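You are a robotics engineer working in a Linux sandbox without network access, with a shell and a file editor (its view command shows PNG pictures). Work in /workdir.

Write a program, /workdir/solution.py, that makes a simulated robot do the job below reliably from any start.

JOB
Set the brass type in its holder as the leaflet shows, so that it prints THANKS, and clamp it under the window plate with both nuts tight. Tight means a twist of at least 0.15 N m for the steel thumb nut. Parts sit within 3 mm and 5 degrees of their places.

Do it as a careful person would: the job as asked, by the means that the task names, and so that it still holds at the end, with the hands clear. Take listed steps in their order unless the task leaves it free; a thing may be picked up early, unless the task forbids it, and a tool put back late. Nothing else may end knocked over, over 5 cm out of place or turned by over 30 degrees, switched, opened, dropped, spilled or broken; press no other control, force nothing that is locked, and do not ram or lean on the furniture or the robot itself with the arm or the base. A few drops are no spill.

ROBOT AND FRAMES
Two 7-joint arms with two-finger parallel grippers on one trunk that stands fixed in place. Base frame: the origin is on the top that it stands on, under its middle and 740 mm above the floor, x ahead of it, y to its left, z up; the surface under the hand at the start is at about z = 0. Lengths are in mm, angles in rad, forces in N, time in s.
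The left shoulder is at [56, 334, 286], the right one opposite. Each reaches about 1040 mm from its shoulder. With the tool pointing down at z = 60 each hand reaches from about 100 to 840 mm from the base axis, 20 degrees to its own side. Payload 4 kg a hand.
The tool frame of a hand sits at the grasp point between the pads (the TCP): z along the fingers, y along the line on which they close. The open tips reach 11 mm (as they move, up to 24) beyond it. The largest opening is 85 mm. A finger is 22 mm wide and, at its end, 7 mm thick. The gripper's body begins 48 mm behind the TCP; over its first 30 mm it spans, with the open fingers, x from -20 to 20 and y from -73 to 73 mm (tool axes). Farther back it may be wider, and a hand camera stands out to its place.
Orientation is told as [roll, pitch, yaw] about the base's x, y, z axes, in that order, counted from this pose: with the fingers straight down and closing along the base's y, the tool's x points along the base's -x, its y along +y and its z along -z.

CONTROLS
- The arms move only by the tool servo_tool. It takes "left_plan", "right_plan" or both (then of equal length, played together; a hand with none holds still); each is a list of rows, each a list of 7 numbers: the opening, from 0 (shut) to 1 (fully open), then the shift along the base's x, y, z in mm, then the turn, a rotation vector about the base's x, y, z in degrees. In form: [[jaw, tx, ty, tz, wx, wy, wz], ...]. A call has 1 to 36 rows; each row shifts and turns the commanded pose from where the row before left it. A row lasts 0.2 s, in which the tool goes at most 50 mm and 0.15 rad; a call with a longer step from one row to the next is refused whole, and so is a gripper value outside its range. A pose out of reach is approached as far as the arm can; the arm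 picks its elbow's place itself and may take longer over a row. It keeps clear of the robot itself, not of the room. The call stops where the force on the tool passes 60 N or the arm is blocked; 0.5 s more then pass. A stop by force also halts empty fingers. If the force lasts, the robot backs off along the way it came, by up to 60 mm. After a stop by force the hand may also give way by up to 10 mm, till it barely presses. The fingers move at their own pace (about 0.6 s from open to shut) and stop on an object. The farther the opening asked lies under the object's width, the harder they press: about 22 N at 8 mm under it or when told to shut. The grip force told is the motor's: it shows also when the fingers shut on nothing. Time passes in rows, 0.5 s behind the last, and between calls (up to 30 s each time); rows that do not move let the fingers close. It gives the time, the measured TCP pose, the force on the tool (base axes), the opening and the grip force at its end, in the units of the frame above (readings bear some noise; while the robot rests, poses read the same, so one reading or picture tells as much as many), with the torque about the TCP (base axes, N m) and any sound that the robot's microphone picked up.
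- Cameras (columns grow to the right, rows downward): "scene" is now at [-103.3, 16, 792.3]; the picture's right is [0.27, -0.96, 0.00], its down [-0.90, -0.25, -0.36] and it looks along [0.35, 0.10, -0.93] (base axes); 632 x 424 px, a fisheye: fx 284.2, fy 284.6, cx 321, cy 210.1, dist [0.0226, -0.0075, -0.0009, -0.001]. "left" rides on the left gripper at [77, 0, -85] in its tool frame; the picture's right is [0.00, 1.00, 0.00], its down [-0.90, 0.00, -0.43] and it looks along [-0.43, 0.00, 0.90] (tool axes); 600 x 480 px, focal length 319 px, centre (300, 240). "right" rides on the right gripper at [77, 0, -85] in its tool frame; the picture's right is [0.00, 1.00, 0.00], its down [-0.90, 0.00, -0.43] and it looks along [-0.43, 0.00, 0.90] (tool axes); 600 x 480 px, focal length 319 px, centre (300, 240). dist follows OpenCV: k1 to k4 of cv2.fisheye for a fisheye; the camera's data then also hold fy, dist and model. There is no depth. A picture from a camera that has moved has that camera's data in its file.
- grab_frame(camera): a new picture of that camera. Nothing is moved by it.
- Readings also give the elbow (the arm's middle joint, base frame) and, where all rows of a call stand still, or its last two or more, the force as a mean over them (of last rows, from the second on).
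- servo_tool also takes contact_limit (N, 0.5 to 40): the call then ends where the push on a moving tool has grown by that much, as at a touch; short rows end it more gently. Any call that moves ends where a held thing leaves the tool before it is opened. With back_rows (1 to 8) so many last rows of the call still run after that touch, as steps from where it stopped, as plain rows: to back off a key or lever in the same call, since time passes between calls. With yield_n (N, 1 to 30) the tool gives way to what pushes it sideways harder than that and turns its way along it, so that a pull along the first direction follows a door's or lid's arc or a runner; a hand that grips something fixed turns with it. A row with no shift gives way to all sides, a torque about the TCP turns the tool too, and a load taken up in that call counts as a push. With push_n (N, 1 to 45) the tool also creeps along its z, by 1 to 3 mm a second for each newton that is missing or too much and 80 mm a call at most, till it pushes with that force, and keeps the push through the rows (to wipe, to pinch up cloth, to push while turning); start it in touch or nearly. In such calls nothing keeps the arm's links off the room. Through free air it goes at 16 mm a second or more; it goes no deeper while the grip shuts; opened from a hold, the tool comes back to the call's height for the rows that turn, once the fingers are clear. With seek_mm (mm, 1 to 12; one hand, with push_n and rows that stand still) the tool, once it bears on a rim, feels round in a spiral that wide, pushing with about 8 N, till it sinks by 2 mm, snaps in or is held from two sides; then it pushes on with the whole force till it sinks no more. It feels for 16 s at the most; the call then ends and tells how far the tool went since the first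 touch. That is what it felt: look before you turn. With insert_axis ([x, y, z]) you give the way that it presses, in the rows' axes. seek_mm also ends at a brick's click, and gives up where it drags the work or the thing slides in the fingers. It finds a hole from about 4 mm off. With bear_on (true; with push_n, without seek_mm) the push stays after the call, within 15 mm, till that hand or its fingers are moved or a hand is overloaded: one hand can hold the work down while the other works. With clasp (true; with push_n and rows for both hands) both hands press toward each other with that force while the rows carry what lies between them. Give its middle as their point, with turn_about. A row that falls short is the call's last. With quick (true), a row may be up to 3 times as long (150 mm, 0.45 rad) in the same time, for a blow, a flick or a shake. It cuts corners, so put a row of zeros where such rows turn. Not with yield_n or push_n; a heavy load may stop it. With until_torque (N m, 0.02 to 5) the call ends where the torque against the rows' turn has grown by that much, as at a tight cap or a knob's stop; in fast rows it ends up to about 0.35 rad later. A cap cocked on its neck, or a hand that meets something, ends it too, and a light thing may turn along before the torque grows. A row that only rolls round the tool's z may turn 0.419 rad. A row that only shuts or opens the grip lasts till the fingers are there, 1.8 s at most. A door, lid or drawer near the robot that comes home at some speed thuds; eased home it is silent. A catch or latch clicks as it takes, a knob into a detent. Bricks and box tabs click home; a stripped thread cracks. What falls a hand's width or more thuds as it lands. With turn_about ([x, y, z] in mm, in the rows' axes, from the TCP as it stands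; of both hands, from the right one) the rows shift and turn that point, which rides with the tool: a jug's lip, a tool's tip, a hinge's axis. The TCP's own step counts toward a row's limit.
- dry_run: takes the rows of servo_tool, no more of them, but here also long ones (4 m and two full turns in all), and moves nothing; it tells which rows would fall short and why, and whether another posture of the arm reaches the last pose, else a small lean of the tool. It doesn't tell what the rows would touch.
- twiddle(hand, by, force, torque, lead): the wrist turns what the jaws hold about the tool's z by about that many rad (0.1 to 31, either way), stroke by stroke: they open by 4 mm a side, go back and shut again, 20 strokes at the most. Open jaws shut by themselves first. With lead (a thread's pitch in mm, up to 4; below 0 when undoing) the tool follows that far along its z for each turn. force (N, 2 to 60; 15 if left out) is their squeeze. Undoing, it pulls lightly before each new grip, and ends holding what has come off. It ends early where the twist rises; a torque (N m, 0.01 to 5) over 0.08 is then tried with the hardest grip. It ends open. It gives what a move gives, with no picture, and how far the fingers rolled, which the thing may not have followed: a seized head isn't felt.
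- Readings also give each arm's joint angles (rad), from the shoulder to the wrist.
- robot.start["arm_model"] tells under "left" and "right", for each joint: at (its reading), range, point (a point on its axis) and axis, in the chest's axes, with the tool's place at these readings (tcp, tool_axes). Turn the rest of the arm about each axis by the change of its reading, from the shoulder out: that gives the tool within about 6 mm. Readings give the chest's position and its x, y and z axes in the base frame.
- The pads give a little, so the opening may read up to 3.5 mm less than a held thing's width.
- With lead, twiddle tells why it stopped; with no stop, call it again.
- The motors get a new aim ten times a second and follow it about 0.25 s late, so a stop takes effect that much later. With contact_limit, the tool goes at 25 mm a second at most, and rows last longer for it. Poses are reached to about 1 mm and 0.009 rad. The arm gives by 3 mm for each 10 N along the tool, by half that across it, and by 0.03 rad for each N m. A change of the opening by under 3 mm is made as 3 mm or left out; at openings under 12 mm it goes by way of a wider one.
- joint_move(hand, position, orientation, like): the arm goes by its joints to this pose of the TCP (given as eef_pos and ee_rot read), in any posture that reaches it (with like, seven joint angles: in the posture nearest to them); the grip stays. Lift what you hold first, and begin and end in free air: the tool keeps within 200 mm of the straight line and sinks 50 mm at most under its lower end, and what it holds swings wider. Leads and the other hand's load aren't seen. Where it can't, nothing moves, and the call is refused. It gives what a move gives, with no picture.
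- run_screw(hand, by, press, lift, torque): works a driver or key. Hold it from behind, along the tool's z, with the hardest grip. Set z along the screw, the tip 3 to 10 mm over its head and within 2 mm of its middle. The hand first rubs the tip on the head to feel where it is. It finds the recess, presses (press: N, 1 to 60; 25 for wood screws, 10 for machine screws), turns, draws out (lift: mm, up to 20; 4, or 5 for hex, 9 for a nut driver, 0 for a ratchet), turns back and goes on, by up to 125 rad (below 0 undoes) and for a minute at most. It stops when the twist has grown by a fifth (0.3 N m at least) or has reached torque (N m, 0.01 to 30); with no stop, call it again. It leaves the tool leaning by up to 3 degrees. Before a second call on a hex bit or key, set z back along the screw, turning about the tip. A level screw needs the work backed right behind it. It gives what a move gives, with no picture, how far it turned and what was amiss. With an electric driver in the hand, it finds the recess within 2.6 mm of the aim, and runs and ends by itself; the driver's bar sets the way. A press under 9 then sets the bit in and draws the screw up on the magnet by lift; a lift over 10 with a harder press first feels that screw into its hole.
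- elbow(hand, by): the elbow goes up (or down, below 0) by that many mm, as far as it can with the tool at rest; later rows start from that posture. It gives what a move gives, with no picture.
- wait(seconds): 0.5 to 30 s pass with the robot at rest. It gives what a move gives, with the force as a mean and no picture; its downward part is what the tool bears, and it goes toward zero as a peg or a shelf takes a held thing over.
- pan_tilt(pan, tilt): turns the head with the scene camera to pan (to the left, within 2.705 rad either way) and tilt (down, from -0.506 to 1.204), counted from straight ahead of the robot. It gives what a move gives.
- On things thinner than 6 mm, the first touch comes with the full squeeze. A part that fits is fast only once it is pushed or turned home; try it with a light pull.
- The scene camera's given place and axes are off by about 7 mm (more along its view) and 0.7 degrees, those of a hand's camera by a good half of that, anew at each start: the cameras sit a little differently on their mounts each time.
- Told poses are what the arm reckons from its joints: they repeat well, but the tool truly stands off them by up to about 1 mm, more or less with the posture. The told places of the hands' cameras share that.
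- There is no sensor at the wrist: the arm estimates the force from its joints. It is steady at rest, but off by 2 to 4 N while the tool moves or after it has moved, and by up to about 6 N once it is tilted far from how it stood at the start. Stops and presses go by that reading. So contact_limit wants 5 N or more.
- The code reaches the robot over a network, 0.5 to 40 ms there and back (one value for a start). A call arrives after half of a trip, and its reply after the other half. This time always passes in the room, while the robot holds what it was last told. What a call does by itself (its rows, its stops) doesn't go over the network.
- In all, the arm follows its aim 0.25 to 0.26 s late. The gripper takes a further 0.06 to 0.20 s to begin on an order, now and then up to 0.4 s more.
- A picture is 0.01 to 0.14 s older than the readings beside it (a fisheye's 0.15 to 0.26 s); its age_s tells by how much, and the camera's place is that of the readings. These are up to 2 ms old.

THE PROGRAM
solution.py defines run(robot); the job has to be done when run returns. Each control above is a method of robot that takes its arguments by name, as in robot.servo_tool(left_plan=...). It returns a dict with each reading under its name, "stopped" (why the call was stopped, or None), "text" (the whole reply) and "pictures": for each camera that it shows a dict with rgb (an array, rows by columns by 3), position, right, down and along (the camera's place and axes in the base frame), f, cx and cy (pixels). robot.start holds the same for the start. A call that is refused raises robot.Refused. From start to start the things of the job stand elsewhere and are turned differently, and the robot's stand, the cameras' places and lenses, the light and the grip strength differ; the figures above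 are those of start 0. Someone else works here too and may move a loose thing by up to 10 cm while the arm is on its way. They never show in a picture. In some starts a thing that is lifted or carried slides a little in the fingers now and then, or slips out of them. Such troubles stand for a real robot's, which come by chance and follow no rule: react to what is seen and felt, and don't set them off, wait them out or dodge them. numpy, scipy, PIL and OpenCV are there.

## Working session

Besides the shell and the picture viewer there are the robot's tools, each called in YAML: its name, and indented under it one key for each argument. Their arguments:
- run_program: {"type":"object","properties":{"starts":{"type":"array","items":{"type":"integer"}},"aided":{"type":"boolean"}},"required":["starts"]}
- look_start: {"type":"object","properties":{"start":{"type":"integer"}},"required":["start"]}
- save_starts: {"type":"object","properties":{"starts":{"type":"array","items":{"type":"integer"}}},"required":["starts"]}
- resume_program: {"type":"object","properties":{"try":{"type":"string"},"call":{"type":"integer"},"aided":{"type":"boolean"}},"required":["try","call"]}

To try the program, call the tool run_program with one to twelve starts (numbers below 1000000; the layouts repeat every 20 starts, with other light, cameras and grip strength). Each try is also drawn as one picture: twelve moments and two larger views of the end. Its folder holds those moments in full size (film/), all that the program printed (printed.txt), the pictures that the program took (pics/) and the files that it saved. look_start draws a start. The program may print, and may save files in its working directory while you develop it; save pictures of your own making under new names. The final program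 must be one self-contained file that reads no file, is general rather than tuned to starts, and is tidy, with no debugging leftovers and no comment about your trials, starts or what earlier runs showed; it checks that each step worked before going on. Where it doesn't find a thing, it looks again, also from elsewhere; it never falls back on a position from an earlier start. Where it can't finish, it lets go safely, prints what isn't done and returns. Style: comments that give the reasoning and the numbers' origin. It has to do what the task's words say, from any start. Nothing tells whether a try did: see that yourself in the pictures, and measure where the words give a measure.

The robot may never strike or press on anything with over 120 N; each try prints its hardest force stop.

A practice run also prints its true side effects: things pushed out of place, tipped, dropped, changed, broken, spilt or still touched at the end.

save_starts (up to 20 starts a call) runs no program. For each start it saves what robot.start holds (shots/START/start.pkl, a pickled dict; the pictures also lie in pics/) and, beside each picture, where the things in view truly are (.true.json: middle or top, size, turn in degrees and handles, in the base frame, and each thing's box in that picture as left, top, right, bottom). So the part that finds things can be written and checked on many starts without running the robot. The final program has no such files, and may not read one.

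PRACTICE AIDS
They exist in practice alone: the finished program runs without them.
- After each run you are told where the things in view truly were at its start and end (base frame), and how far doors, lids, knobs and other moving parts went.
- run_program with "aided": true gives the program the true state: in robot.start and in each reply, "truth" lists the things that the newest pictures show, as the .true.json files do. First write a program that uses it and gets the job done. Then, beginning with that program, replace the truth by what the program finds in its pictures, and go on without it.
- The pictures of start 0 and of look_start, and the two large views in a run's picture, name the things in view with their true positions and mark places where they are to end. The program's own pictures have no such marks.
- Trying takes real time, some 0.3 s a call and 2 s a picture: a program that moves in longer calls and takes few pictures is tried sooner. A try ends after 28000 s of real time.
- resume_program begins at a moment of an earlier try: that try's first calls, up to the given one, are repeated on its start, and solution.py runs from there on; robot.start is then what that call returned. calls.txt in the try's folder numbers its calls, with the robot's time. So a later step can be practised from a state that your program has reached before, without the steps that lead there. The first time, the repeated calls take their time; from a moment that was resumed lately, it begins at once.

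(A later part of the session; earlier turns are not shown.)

View /workdir/w/a.png

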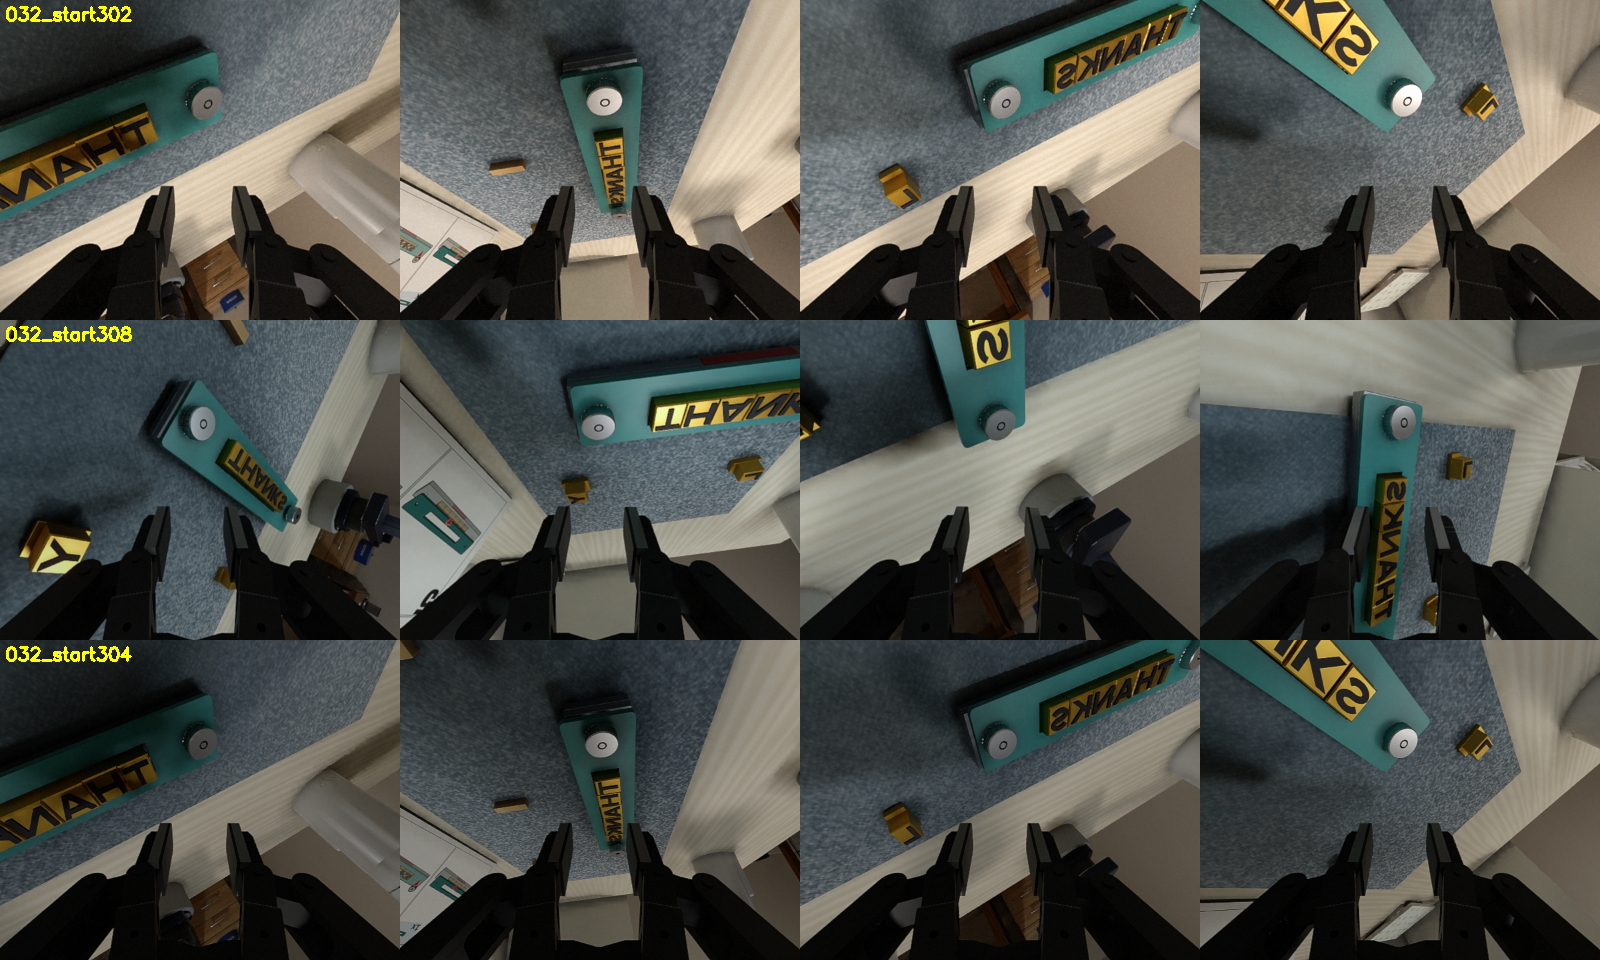

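run_program:
  starts: [310,311,312,313,314,315,316,317,318,319]

```text
start 310: the program ran to its end; ended at 1180 s after 513 calls; force stops 0; side effects: none; picture: runs/033_start310/film.png
truly, at the start (base frame, mm): type holder middle [237.0, 42.0, 24.0], turned -91.0 degrees; brass letter t type middle [437.0, 171.0, 20.0], turned -162.0 degrees; brass letter h type middle [169.0, 164.0, 20.0], turned -26.0 degrees; brass letter a type middle [365.0, 284.0, 20.0], turned -82.0 degrees; brass letter n type middle [319.0, 248.0, 20.0], turned -92.0 degrees; brass letter k type middle [336.0, 168.0, 20.0], turned -60.0 degrees; brass letter s type middle [240.0, 297.0, 20.0], turned 67.0 degrees; window plate middle [345.0, -49.0, 21.0], turned -91.0 degrees; steel thumb nut middle [159.0, 33.0, 13.0], turned -89.0 degrees; steel thumb nut middle [255.0, -116.0, 13.0], turned -63.0 degrees; stamp leaflet middle [568.0, 71.0, 133.0], turned -90.0 degrees; brass letter y type middle [384.0, 225.0, 20.0], turned -90.0 degrees; type project board middle [292.0, 42.0, 9.0], turned -91.0 degrees; floral paper pad middle [569.0, 570.0, 14.0], turned -97.0 degrees; script paper pad middle [574.0, 575.0, 5.0], turned -86.0 degrees; brass letter l type middle [189.0, 234.0, 20.0], turned -87.0 degrees
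truly, at the end (base frame, mm): type holder middle [236.0, 42.0, 24.0], turned -91.0 degrees; brass letter t type middle [236.0, -11.0, 30.0], turned -91.0 degrees; brass letter h type middle [236.0, 9.0, 30.0], turned -91.0 degrees; brass letter a type middle [237.0, 32.0, 30.0], turned -91.0 degrees; brass letter n type middle [236.0, 55.0, 30.0], turned -91.0 degrees; brass letter k type middle [237.0, 76.0, 30.0], turned -91.0 degrees; brass letter s type middle [238.0, 96.0, 30.0], turned 89.0 degrees; window plate middle [237.0, 41.0, 28.0], turned -91.0 degrees; steel thumb nut middle [238.0, 143.0, 35.0], turned 166.0 degrees; steel thumb nut middle [235.0, -59.0, 35.0], turned -170.0 degrees
While trying to set the H: the fingers have not got the H.
Done: THANKS is set and clamped.

start 311: the program ran to its end; ended at 1651 s after 723 calls; force stops 0; side effects: none; picture: runs/033_start311/film.png
truly, at the start (base frame, mm): type holder middle [226.0, -34.0, 24.0], turned -90.0 degrees; brass letter t type middle [338.0, 39.0, 20.0], turned 158.0 degrees; brass letter h type middle [171.0, 285.0, 20.0], turned 33.0 degrees; brass letter a type middle [240.0, 234.0, 20.0], turned -179.0 degrees; brass letter n type middle [420.0, 95.0, 20.0], turned 110.0 degrees; brass letter k type middle [453.0, -51.0, 10.0], turned 169.0 degrees; brass letter s type middle [354.0, 208.0, 20.0], turned 54.0 degrees; window plate middle [337.0, -123.0, 21.0], turned -90.0 degrees; steel thumb nut middle [86.0, -133.0, 5.0], turned 117.0 degrees; steel thumb nut middle [279.0, 25.0, 13.0], turned -2.0 degrees; stamp leaflet middle [569.0, -33.0, 133.0], turned -90.0 degrees; type project board middle [281.0, -34.0, 9.0], turned -90.0 degrees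; brass letter y type middle [369.0, 152.0, 20.0], turned -88.0 degrees; floral paper pad middle [569.0, 520.0, 14.0], turned -97.0 degrees; script paper pad middle [574.0, 525.0, 5.0], turned -86.0 degrees; brass letter l type middle [174.0, 156.0, 20.0], turned -85.0 degrees
truly, at the end (base frame, mm): type holder middle [226.0, -34.0, 24.0], turned -89.0 degrees; brass letter t type middle [227.0, -88.0, 30.0], turned -89.0 degrees; brass letter h type middle [226.0, -67.0, 30.0], turned 91.0 degrees; brass letter a type middle [226.0, -45.0, 30.0], turned -89.0 degrees; brass letter n type middle [226.0, -22.0, 30.0], turned 91.0 degrees; brass letter k type middle [226.0, -1.0, 30.0], turned -89.0 degrees; brass letter s type middle [226.0, 19.0, 30.0], turned 91.0 degrees; window plate middle [226.0, -34.0, 28.0], turned -89.0 degrees; steel thumb nut middle [228.0, -135.0, 35.0], turned 155.0 degrees; steel thumb nut middle [225.0, 67.0, 35.0], turned -98.0 degrees
While trying to set the H: the right hand has no clear way.
While trying to set the H: the right hand has no clear way.
While trying to set the K: the type is not where it was.
While trying to put the first nut on: the nut has slipped out of the fingers.
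Done: THANKS is set and clamped.

start 312: the program ran to its end; ended at 1244 s after 509 calls; force stops 0; side effects: none; picture: runs/033_start312/film.png
truly, at the start (base frame, mm): type holder middle [234.0, -65.0, 24.0], turned -90.0 degrees; brass letter t type middle [410.0, -70.0, 20.0], turned -114.0 degrees; brass letter h type middle [20.0, 205.0, 12.0], turned 132.0 degrees; brass letter a type middle [317.0, 224.0, 20.0], turned -62.0 degrees; brass letter n type middle [388.0, 56.0, 20.0], turned 147.0 degrees; brass letter k type middle [392.0, -2.0, 20.0], turned 89.0 degrees; brass letter s type middle [244.0, 144.0, 20.0], turned 140.0 degrees; window plate middle [344.0, -155.0, 21.0], turned -90.0 degrees; steel thumb nut middle [172.0, -198.0, 13.0], turned -46.0 degrees; steel thumb nut middle [432.0, -202.0, 13.0], turned -137.0 degrees; stamp leaflet middle [564.0, -65.0, 133.0], turned -90.0 degrees; brass letter y type middle [379.0, 120.0, 20.0], turned -89.0 degrees; floral paper pad middle [569.0, 470.0, 14.0], turned -97.0 degrees; script paper pad middle [574.0, 475.0, 5.0], turned -86.0 degrees; type project board middle [289.0, -65.0, 9.0], turned -90.0 degrees; brass letter l type middle [184.0, 126.0, 20.0], turned -86.0 degrees
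truly, at the end (base frame, mm): type holder middle [234.0, -65.0, 24.0], turned -90.0 degrees; brass letter t type middle [234.0, -118.0, 30.0], turned -90.0 degrees; brass letter h type middle [234.0, -98.0, 30.0], turned -90.0 degrees; brass letter a type middle [234.0, -76.0, 30.0], turned -90.0 degrees; brass letter n type middle [233.0, -53.0, 30.0], turned 90.0 degrees; brass letter k type middle [233.0, -32.0, 30.0], turned -90.0 degrees; brass letter s type middle [234.0, -10.0, 30.0], turned 90.0 degrees; window plate middle [234.0, -64.0, 28.0], turned -90.0 degrees; steel thumb nut middle [234.0, -166.0, 35.0], turned -145.0 degrees; steel thumb nut middle [233.0, 36.0, 35.0], turned 119.0 degrees
While trying to set the H: the left hand has no clear way.
Done: THANKS is set and clamped.

start 313: the program ran to its end; ended at 1181 s after 532 calls; force stops 0; side effects: none; picture: runs/033_start313/film.png
truly, at the start (base frame, mm): type holder middle [288.0, -58.0, 24.0], turned -89.0 degrees; brass letter t type middle [346.0, 38.0, 20.0], turned 93.0 degrees; brass letter h type middle [217.0, 244.0, 20.0], turned 103.0 degrees; brass letter a type middle [328.0, 267.0, 20.0], turned 107.0 degrees; brass letter n type middle [344.0, -60.0, 20.0], turned 167.0 degrees; brass letter k type middle [386.0, 152.0, 20.0], turned 179.0 degrees; brass letter s type middle [396.0, 240.0, 20.0], turned -78.0 degrees; window plate middle [400.0, -145.0, 21.0], turned -89.0 degrees; steel thumb nut middle [190.0, -169.0, 10.0], turned 40.0 degrees; steel thumb nut middle [342.0, -229.0, 13.0], turned -13.0 degrees; brass letter y type middle [428.0, 130.0, 20.0], turned -88.0 degrees; stamp leaflet middle [614.0, -15.0, 133.0], turned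 -90.0 degrees; type project board middle [343.0, -57.0, 9.0], turned -89.0 degrees; brass letter l type middle [233.0, 132.0, 20.0], turned -84.0 degrees
truly, at the end (base frame, mm): type holder middle [288.0, -58.0, 24.0], turned -88.0 degrees; brass letter t type middle [290.0, -111.0, 30.0], turned -89.0 degrees; brass letter h type middle [289.0, -91.0, 30.0], turned 92.0 degrees; brass letter a type middle [288.0, -69.0, 30.0], turned -88.0 degrees; brass letter n type middle [288.0, -46.0, 30.0], turned 92.0 degrees; brass letter k type middle [287.0, -25.0, 30.0], turned -89.0 degrees; brass letter s type middle [287.0, -4.0, 30.0], turned -88.0 degrees; window plate middle [289.0, -57.0, 28.0], turned -88.0 degrees; steel thumb nut middle [291.0, -159.0, 35.0], turned -101.0 degrees; steel thumb nut middle [285.0, 43.0, 35.0], turned -142.0 degrees
While trying to put the first nut on: the nut is not where it was.
Done: THANKS is set and clamped.

start 314: the program ran to its end; ended at 1295 s after 594 calls; force stops 0; side effects: none; picture: runs/033_start314/film.png
truly, at the start (base frame, mm): type holder middle [279.0, -1.0, 24.0], turned -77.0 degrees; brass letter t type middle [473.0, 46.0, 20.0], turned 127.0 degrees; brass letter h type middle [167.0, 252.0, 11.0], turned 178.0 degrees; brass letter a type middle [410.0, 252.0, 20.0], turned -48.0 degrees; brass letter n type middle [488.0, 138.0, 20.0], turned 161.0 degrees; brass letter k type middle [480.0, -29.0, 20.0], turned -107.0 degrees; brass letter s type middle [479.0, 214.0, 20.0], turned -52.0 degrees; window plate middle [394.0, -105.0, 21.0], turned -90.0 degrees; steel thumb nut middle [261.0, -269.0, 13.0], turned -61.0 degrees; steel thumb nut middle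 [483.0, -128.0, 13.0], turned 99.0 degrees; brass letter y type middle [429.0, 170.0, 20.0], turned -89.0 degrees; stamp leaflet middle [614.0, -15.0, 133.0], turned -90.0 degrees; type project board middle [339.0, -15.0, 9.0], turned -90.0 degrees; brass letter l type middle [234.0, 176.0, 20.0], turned -86.0 degrees; floral paper pad middle [619.0, 520.0, 14.0], turned -97.0 degrees; script paper pad middle [624.0, 525.0, 5.0], turned -86.0 degrees
truly, at the end (base frame, mm): type holder middle [279.0, -1.0, 24.0], turned -77.0 degrees; brass letter t type middle [290.0, -53.0, 30.0], turned -77.0 degrees; brass letter h type middle [286.0, -33.0, 30.0], turned -77.0 degrees; brass letter a type middle [282.0, -11.0, 30.0], turned -77.0 degrees; brass letter n type middle [277.0, 11.0, 30.0], turned 103.0 degrees; brass letter k type middle [272.0, 32.0, 30.0], turned -77.0 degrees; brass letter s type middle [268.0, 51.0, 30.0], turned -77.0 degrees; window plate middle [279.0, 0.0, 28.0], turned -78.0 degrees; steel thumb nut middle [301.0, -99.0, 35.0], turned 26.0 degrees; steel thumb nut middle [257.0, 98.0, 35.0], turned -101.0 degrees
While trying to put the first nut on: the nut has slipped out of the fingers.
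While trying to put the second nut on: the nut does not go in.
Done: THANKS is set and clamped.

start 315: the program ran to its end; ended at 1264 s after 560 calls; force stops 0; side effects: none; picture: runs/033_start315/film.png
truly, at the start (base frame, mm): type holder middle [234.0, -15.0, 24.0], turned -90.0 degrees; brass letter t type middle [424.0, -42.0, 20.0], turned -61.0 degrees; brass letter a type middle [319.0, 279.0, 20.0], turned -39.0 degrees; brass letter n type middle [294.0, 71.0, 20.0], turned -129.0 degrees; brass letter k type middle [397.0, 39.0, 20.0], turned 86.0 degrees; brass letter s type middle [260.0, 262.0, 20.0], turned -69.0 degrees; window plate middle [344.0, -105.0, 21.0], turned -90.0 degrees; steel thumb nut middle [81.0, -91.0, 5.0], turned 54.0 degrees; steel thumb nut middle [280.0, -202.0, 13.0], turned -70.0 degrees; stamp leaflet middle [571.0, -24.0, 133.0], turned -90.0 degrees; brass letter y type middle [379.0, 170.0, 20.0], turned -89.0 degrees; type project board middle [289.0, -15.0, 9.0], turned -90.0 degrees; floral paper pad middle [569.0, 520.0, 14.0], turned -97.0 degrees; script paper pad middle [574.0, 525.0, 5.0], turned -86.0 degrees; brass letter l type middle [184.0, 176.0, 20.0], turned -86.0 degrees
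truly, at the end (base frame, mm): type holder middle [234.0, -15.0, 24.0], turned -90.0 degrees; brass letter t type middle [234.0, -68.0, 30.0], turned -90.0 degrees; brass letter h type middle [234.0, -47.0, 30.0], turned -90.0 degrees; brass letter a type middle [234.0, -25.0, 30.0], turned -90.0 degrees; brass letter n type middle [234.0, -3.0, 30.0], turned -90.0 degrees; brass letter k type middle [233.0, 19.0, 30.0], turned -90.0 degrees; brass letter s type middle [234.0, 40.0, 30.0], turned -90.0 degrees; window plate middle [234.0, -15.0, 28.0], turned -90.0 degrees; steel thumb nut middle [234.0, 86.0, 35.0], turned -49.0 degrees; steel thumb nut middle [234.0, -116.0, 35.0], turned -170.0 degrees
While trying to put the first nut on: the fingers have not got the nut.
Done: THANKS is set and clamped.

start 316: the program ran to its end; ended at 1244 s after 567 calls; force stops 0; side effects: none; picture: runs/033_start316/film.png
truly, at the start (base frame, mm): type holder middle [234.0, -65.0, 24.0], turned -90.0 degrees; brass letter t type middle [365.0, 28.0, 20.0], turned -13.0 degrees; brass letter h type middle [58.0, 103.0, 12.0], turned 30.0 degrees; brass letter a type middle [288.0, 171.0, 20.0], turned -25.0 degrees; brass letter n type middle [433.0, 83.0, 20.0], turned -140.0 degrees; brass letter k type middle [432.0, 14.0, 20.0], turned -121.0 degrees; brass letter s type middle [227.0, 205.0, 20.0], turned -167.0 degrees; window plate middle [344.0, -155.0, 21.0], turned -90.0 degrees; steel thumb nut middle [135.0, -158.0, 11.0], turned 99.0 degrees; steel thumb nut middle [259.0, -265.0, 13.0], turned -90.0 degrees; stamp leaflet middle [564.0, -65.0, 133.0], turned -90.0 degrees; brass letter y type middle [379.0, 120.0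, 20.0], turned -89.0 degrees; type project board middle [289.0, -65.0, 9.0], turned -90.0 degrees; brass letter l type middle [184.0, 126.0, 20.0], turned -86.0 degrees; floral paper pad middle [569.0, 470.0, 14.0], turned -97.0 degrees
truly, at the end (base frame, mm): type holder middle [234.0, -65.0, 24.0], turned -89.0 degrees; brass letter t type middle [234.0, -118.0, 30.0], turned -89.0 degrees; brass letter h type middle [234.0, -98.0, 30.0], turned -90.0 degrees; brass letter a type middle [234.0, -75.0, 30.0], turned -90.0 degrees; brass letter n type middle [234.0, -53.0, 30.0], turned -89.0 degrees; brass letter k type middle [233.0, -32.0, 30.0], turned -90.0 degrees; brass letter s type middle [233.0, -11.0, 30.0], turned -89.0 degrees; window plate middle [234.0, -64.0, 28.0], turned -89.0 degrees; steel thumb nut middle [235.0, -166.0, 35.0], turned 37.0 degrees; steel thumb nut middle [232.0, 36.0, 35.0], turned 165.0 degrees
While trying to set the N: the N has slipped out of the fingers.
While trying to set the K: the K has slipped out of the fingers.
While trying to put the second nut on: the nut has slipped out of the fingers.
Done: THANKS is set and clamped.

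start 317: the program ran to its end; ended at 1206 s after 562 calls; force stops 0; side effects: none; picture: runs/033_start317/film.png
truly, at the start (base frame, mm): type holder middle [284.0, -115.0, 24.0], turned -90.0 degrees; brass letter t type middle [414.0, -41.0, 20.0], turned -137.0 degrees; brass letter h type middle [140.0, 41.0, 12.0], turned -102.0 degrees; brass letter a type middle [351.0, 189.0, 20.0], turned 154.0 degrees; brass letter n type middle [480.0, 86.0, 20.0], turned 2.0 degrees; brass letter k type middle [352.0, -8.0, 20.0], turned 117.0 degrees; brass letter s type middle [425.0, 130.0, 20.0], turned 159.0 degrees; window plate middle [394.0, -205.0, 21.0], turned -90.0 degrees; steel thumb nut middle [143.0, -50.0, 5.0], turned -85.0 degrees; steel thumb nut middle [337.0, -270.0, 13.0], turned 93.0 degrees; stamp leaflet middle [614.0, -102.0, 133.0], turned -91.0 degrees; type project board middle [339.0, -115.0, 9.0], turned -90.0 degrees; brass letter y type middle [429.0, 70.0, 20.0], turned -89.0 degrees; brass letter l type middle [234.0, 76.0, 20.0], turned -86.0 degrees; floral paper pad middle [619.0, 420.0, 14.0], turned -97.0 degrees; script paper pad middle [624.0, 425.0, 5.0], turned -86.0 degrees
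truly, at the end (base frame, mm): type holder middle [284.0, -115.0, 24.0], turned -90.0 degrees; brass letter t type middle [284.0, -168.0, 30.0], turned -90.0 degrees; brass letter h type middle [284.0, -148.0, 30.0], turned -90.0 degrees; brass letter a type middle [284.0, -126.0, 30.0], turned -90.0 degrees; brass letter n type middle [284.0, -103.0, 30.0], turned 90.0 degrees; brass letter k type middle [284.0, -81.0, 30.0], turned -90.0 degrees; brass letter s type middle [283.0, -60.0, 30.0], turned 90.0 degrees; window plate middle [284.0, -116.0, 28.0], turned -90.0 degrees; steel thumb nut middle [284.0, -14.0, 35.0], turned 177.0 degrees; steel thumb nut middle [284.0, -216.0, 35.0], turned 0.0 degrees
While trying to set the T: the T is not where it was.
While trying to lay the plate on: the right hand was stopped: stopped in row 3 (right hand): the held thing left the tool; the commanded pose is now the measured one.
While trying to look round: the plate has slipped out of the fingers.
Done: THANKS is set and clamped.

start 318: the program ran to its end; ended at 1622 s after 715 calls; force stops 0; side effects: none; picture: runs/033_start318/film.png
truly, at the start (base frame, mm): type holder middle [234.0, -55.0, 24.0], turned -89.0 degrees; brass letter t type middle [430.0, -150.0, 20.0], turned 71.0 degrees; brass letter h type middle [173.0, 292.0, 20.0], turned -167.0 degrees; brass letter a type middle [354.0, 189.0, 20.0], turned 172.0 degrees; brass letter n type middle [433.0, 109.0, 20.0], turned 145.0 degrees; brass letter k type middle [350.0, 29.0, 20.0], turned -130.0 degrees; brass letter s type middle [284.0, 225.0, 20.0], turned -166.0 degrees; window plate middle [346.0, -143.0, 21.0], turned -89.0 degrees; steel thumb nut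 middle [68.0, -237.0, 5.0], turned -85.0 degrees; steel thumb nut middle [274.0, -224.0, 13.0], turned -83.0 degrees; stamp leaflet middle [564.0, -65.0, 133.0], turned -90.0 degrees; floral paper pad middle [569.0, 470.0, 14.0], turned -97.0 degrees; script paper pad middle [574.0, 475.0, 5.0], turned -86.0 degrees; type project board middle [289.0, -54.0, 9.0], turned -89.0 degrees; brass letter y type middle [375.0, 133.0, 20.0], turned -88.0 degrees
truly, at the end (base frame, mm): type holder middle [234.0, -55.0, 24.0], turned -88.0 degrees; brass letter t type middle [236.0, -109.0, 30.0], turned -88.0 degrees; brass letter h type middle [235.0, -88.0, 30.0], turned -88.0 degrees; brass letter a type middle [234.0, -66.0, 30.0], turned -88.0 degrees; brass letter n type middle [233.0, -43.0, 30.0], turned 92.0 degrees; brass letter k type middle [233.0, -22.0, 30.0], turned -88.0 degrees; brass letter s type middle [232.0, -1.0, 30.0], turned -88.0 degrees; window plate middle [234.0, -54.0, 28.0], turned -88.0 degrees; steel thumb nut middle [231.0, 46.0, 35.0], turned -118.0 degrees; steel thumb nut middle [237.0, -156.0, 35.0], turned 176.0 degrees
While trying to set the T: the T has slipped out of the fingers.
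While trying to put the second nut on: the nut has slipped out of the fingers.
While trying to put the second nut on: the nut has slipped out of the fingers.
Done: THANKS is set and clamped.

start 319: the program ran to its end; ended at 1098 s after 499 calls; force stops 0; side effects: none; picture: runs/033_start319/film.png
truly, at the start (base frame, mm): type holder middle [234.0, -115.0, 24.0], turned -90.0 degrees; brass letter t type middle [411.0, -120.0, 20.0], turned 105.0 degrees; brass letter h type middle [95.0, -39.0, 12.0], turned -24.0 degrees; brass letter a type middle [369.0, 139.0, 20.0], turned 34.0 degrees; brass letter n type middle [314.0, 92.0, 20.0], turned -91.0 degrees; brass letter k type middle [326.0, -42.0, 20.0], turned -113.0 degrees; brass letter s type middle [293.0, 205.0, 20.0], turned -58.0 degrees; window plate middle [344.0, -205.0, 21.0], turned -90.0 degrees; steel thumb nut middle [76.0, -246.0, 5.0], turned 144.0 degrees; steel thumb nut middle [398.0, -292.0, 13.0], turned 92.0 degrees; stamp leaflet middle [555.0, -127.0, 133.0], turned -89.0 degrees; brass letter y type middle [379.0, 70.0, 20.0], turned -89.0 degrees; type project board middle [289.0, -115.0, 9.0], turned -90.0 degrees; brass letter l type middle [184.0, 76.0, 20.0], turned -86.0 degrees
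truly, at the end (base frame, mm): type holder middle [234.0, -115.0, 24.0], turned -90.0 degrees; brass letter t type middle [234.0, -168.0, 30.0], turned -89.0 degrees; brass letter h type middle [234.0, -148.0, 30.0], turned 91.0 degrees; brass letter a type middle [234.0, -125.0, 30.0], turned -90.0 degrees; brass letter n type middle [234.0, -103.0, 30.0], turned -90.0 degrees; brass letter k type middle [234.0, -82.0, 30.0], turned -90.0 degrees; brass letter s type middle [234.0, -61.0, 30.0], turned -90.0 degrees; window plate middle [234.0, -116.0, 28.0], turned -90.0 degrees; steel thumb nut middle [235.0, -216.0, 35.0], turned 140.0 degrees; steel thumb nut middle [233.0, -14.0, 35.0], turned -3.0 degrees
While trying to set the H: the H sits badly in the fingers.
Done: THANKS is set and clamped.
```

```bash
cd /workdir; ls runs/033_start310; tail -22 runs/033_start310/calls.txt | cut -c1-260; python3 - <<'E'
import glob,cv2,numpy as np
t=[]
for n in range(310,320):
    d=f'runs/033_start{n}'
    p=sorted(glob.glob(f'{d}/pics/*.png'),key=lambda f:int(f.split('/')[-1].split('_')[0]))
    ims=[cv2.resize(cv2.imread(q),(400,320)) for q in (p[-7],p[-3])]
    cv2.putText(ims[0],str(n),(5,20),0,.7,(0,255,255),2)
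    t.append(np.hstack(ims)[:240])
cv2.imwrite('w/a.png',np.vstack([np.hstack(t[i:i+2]) for i in range(0,10,2)]))
E
```

```text
calls.txt
film
film.png
pics
printed.txt
solution.py
492 1144.8 s dry_run
493 1144.8 s dry_run
494 1145.5 s servo_tool
495 1149.4 s joint_move
496 1150.2 s servo_tool
497 1152.1 s servo_tool
498 1153.2 s servo_tool
499 1155.6 s servo_tool
500 1157.3 s servo_tool
501 1158.2 s servo_tool
502 1159.5 s servo_tool
503 1160.4 s servo_tool
504 1162.9 s servo_tool
505 1164.6 s servo_tool
506 1165.7 s servo_tool
507 1167.2 s servo_tool
508 1168.3 s servo_tool
509 1171.0 s servo_tool
510 1172.8 s servo_tool
511 1173.7 s servo_tool
512 1174.8 s servo_tool
513 1179.5 s joint_move
```

View /workdir/w/a.png

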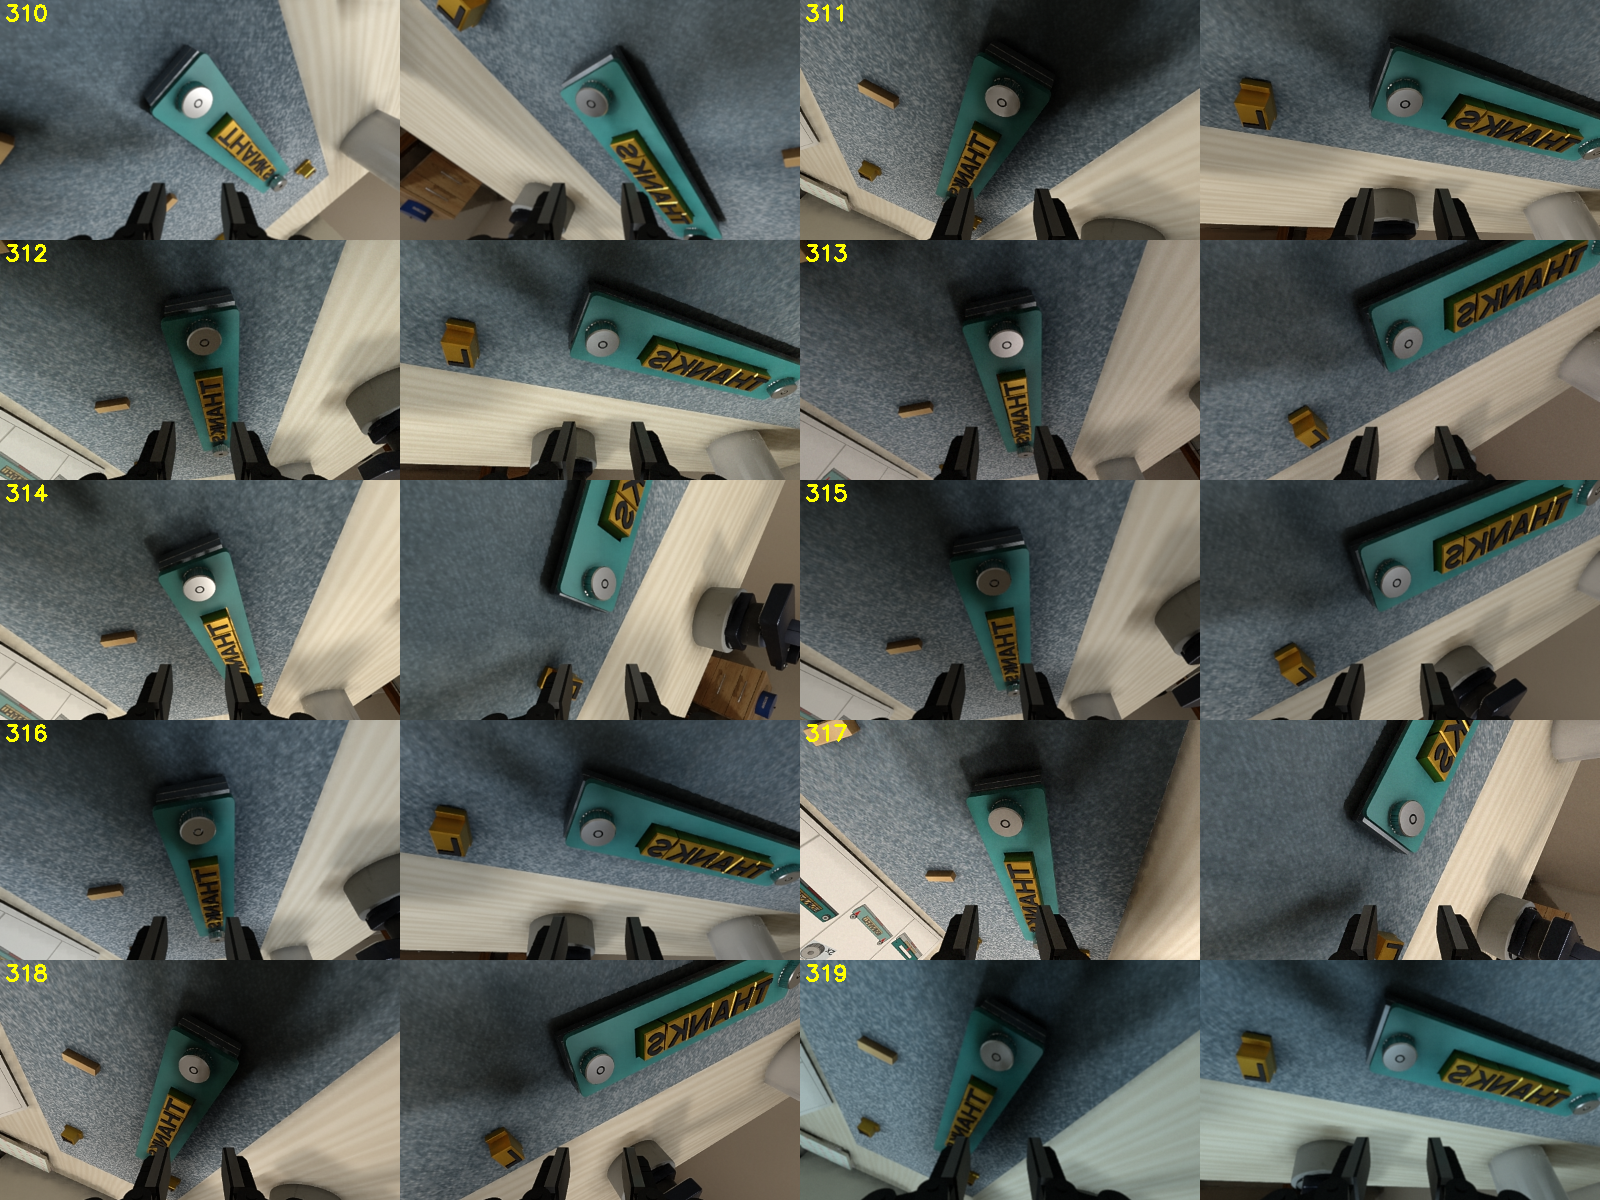

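View /workdir/runs/033_start317/film.png

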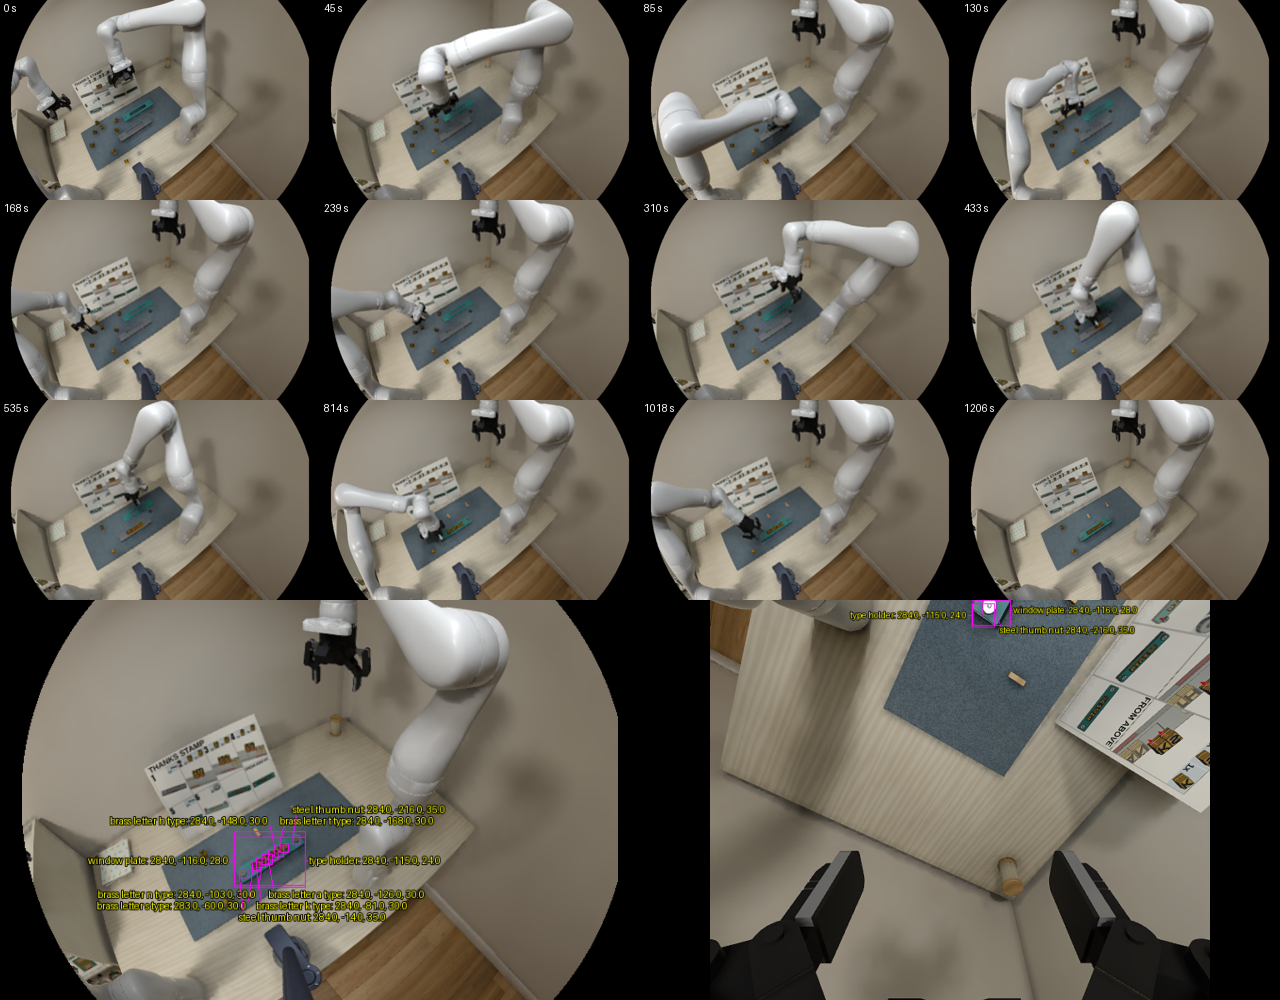

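```bash
cd /workdir; md5sum solution.py runs/032_start300/solution.py runs/033_start319/solution.py; grep -c "slipped out" runs/03[23]_*/printed.txt | grep -v ":0"; cat runs/03[23]_*/printed.txt | sed 's/^While trying to [^:]*: //' | sort | uniq -c | sort -rn; grep -n "^TWIST" solution.py
```

```text
86d93e37d3e95134c4d02ef0e60beefe  solution.py
86d93e37d3e95134c4d02ef0e60beefe  runs/032_start300/solution.py
86d93e37d3e95134c4d02ef0e60beefe  runs/033_start319/solution.py
runs/032_start302/printed.txt:2
runs/032_start304/printed.txt:1
runs/033_start311/printed.txt:1
runs/033_start314/printed.txt:1
runs/033_start316/printed.txt:3
runs/033_start317/printed.txt:1
runs/033_start318/printed.txt:3
     20 Done: THANKS is set and clamped.
      5 the nut has slipped out of the fingers.
      2 the right hand has no clear way.
      2 the T has slipped out of the fingers.
      1 the type is not where it was.
      1 the right hand was stopped: stopped in row 3 (right hand): the held thing left the tool; the commanded pose is now the measured one.
      1 the plate has slipped out of the fingers.
      1 the nut is not where it was.
      1 the nut does not go in.
      1 the left hand has no clear way.
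      1 the fingers have not got the nut.
      1 the fingers have not got the H.
      1 the T is not where it was.
      1 the T does not go in.
      1 the N has slipped out of the fingers.
      1 the K has slipped out of the fingers.
      1 the H sits badly in the fingers.
      1 the H is not where it was.
      1 the H has slipped out of the fingers.
      1 the A has slipped out of the fingers.
821:TWIST = 0.2  # N m, a third more than is asked for
```

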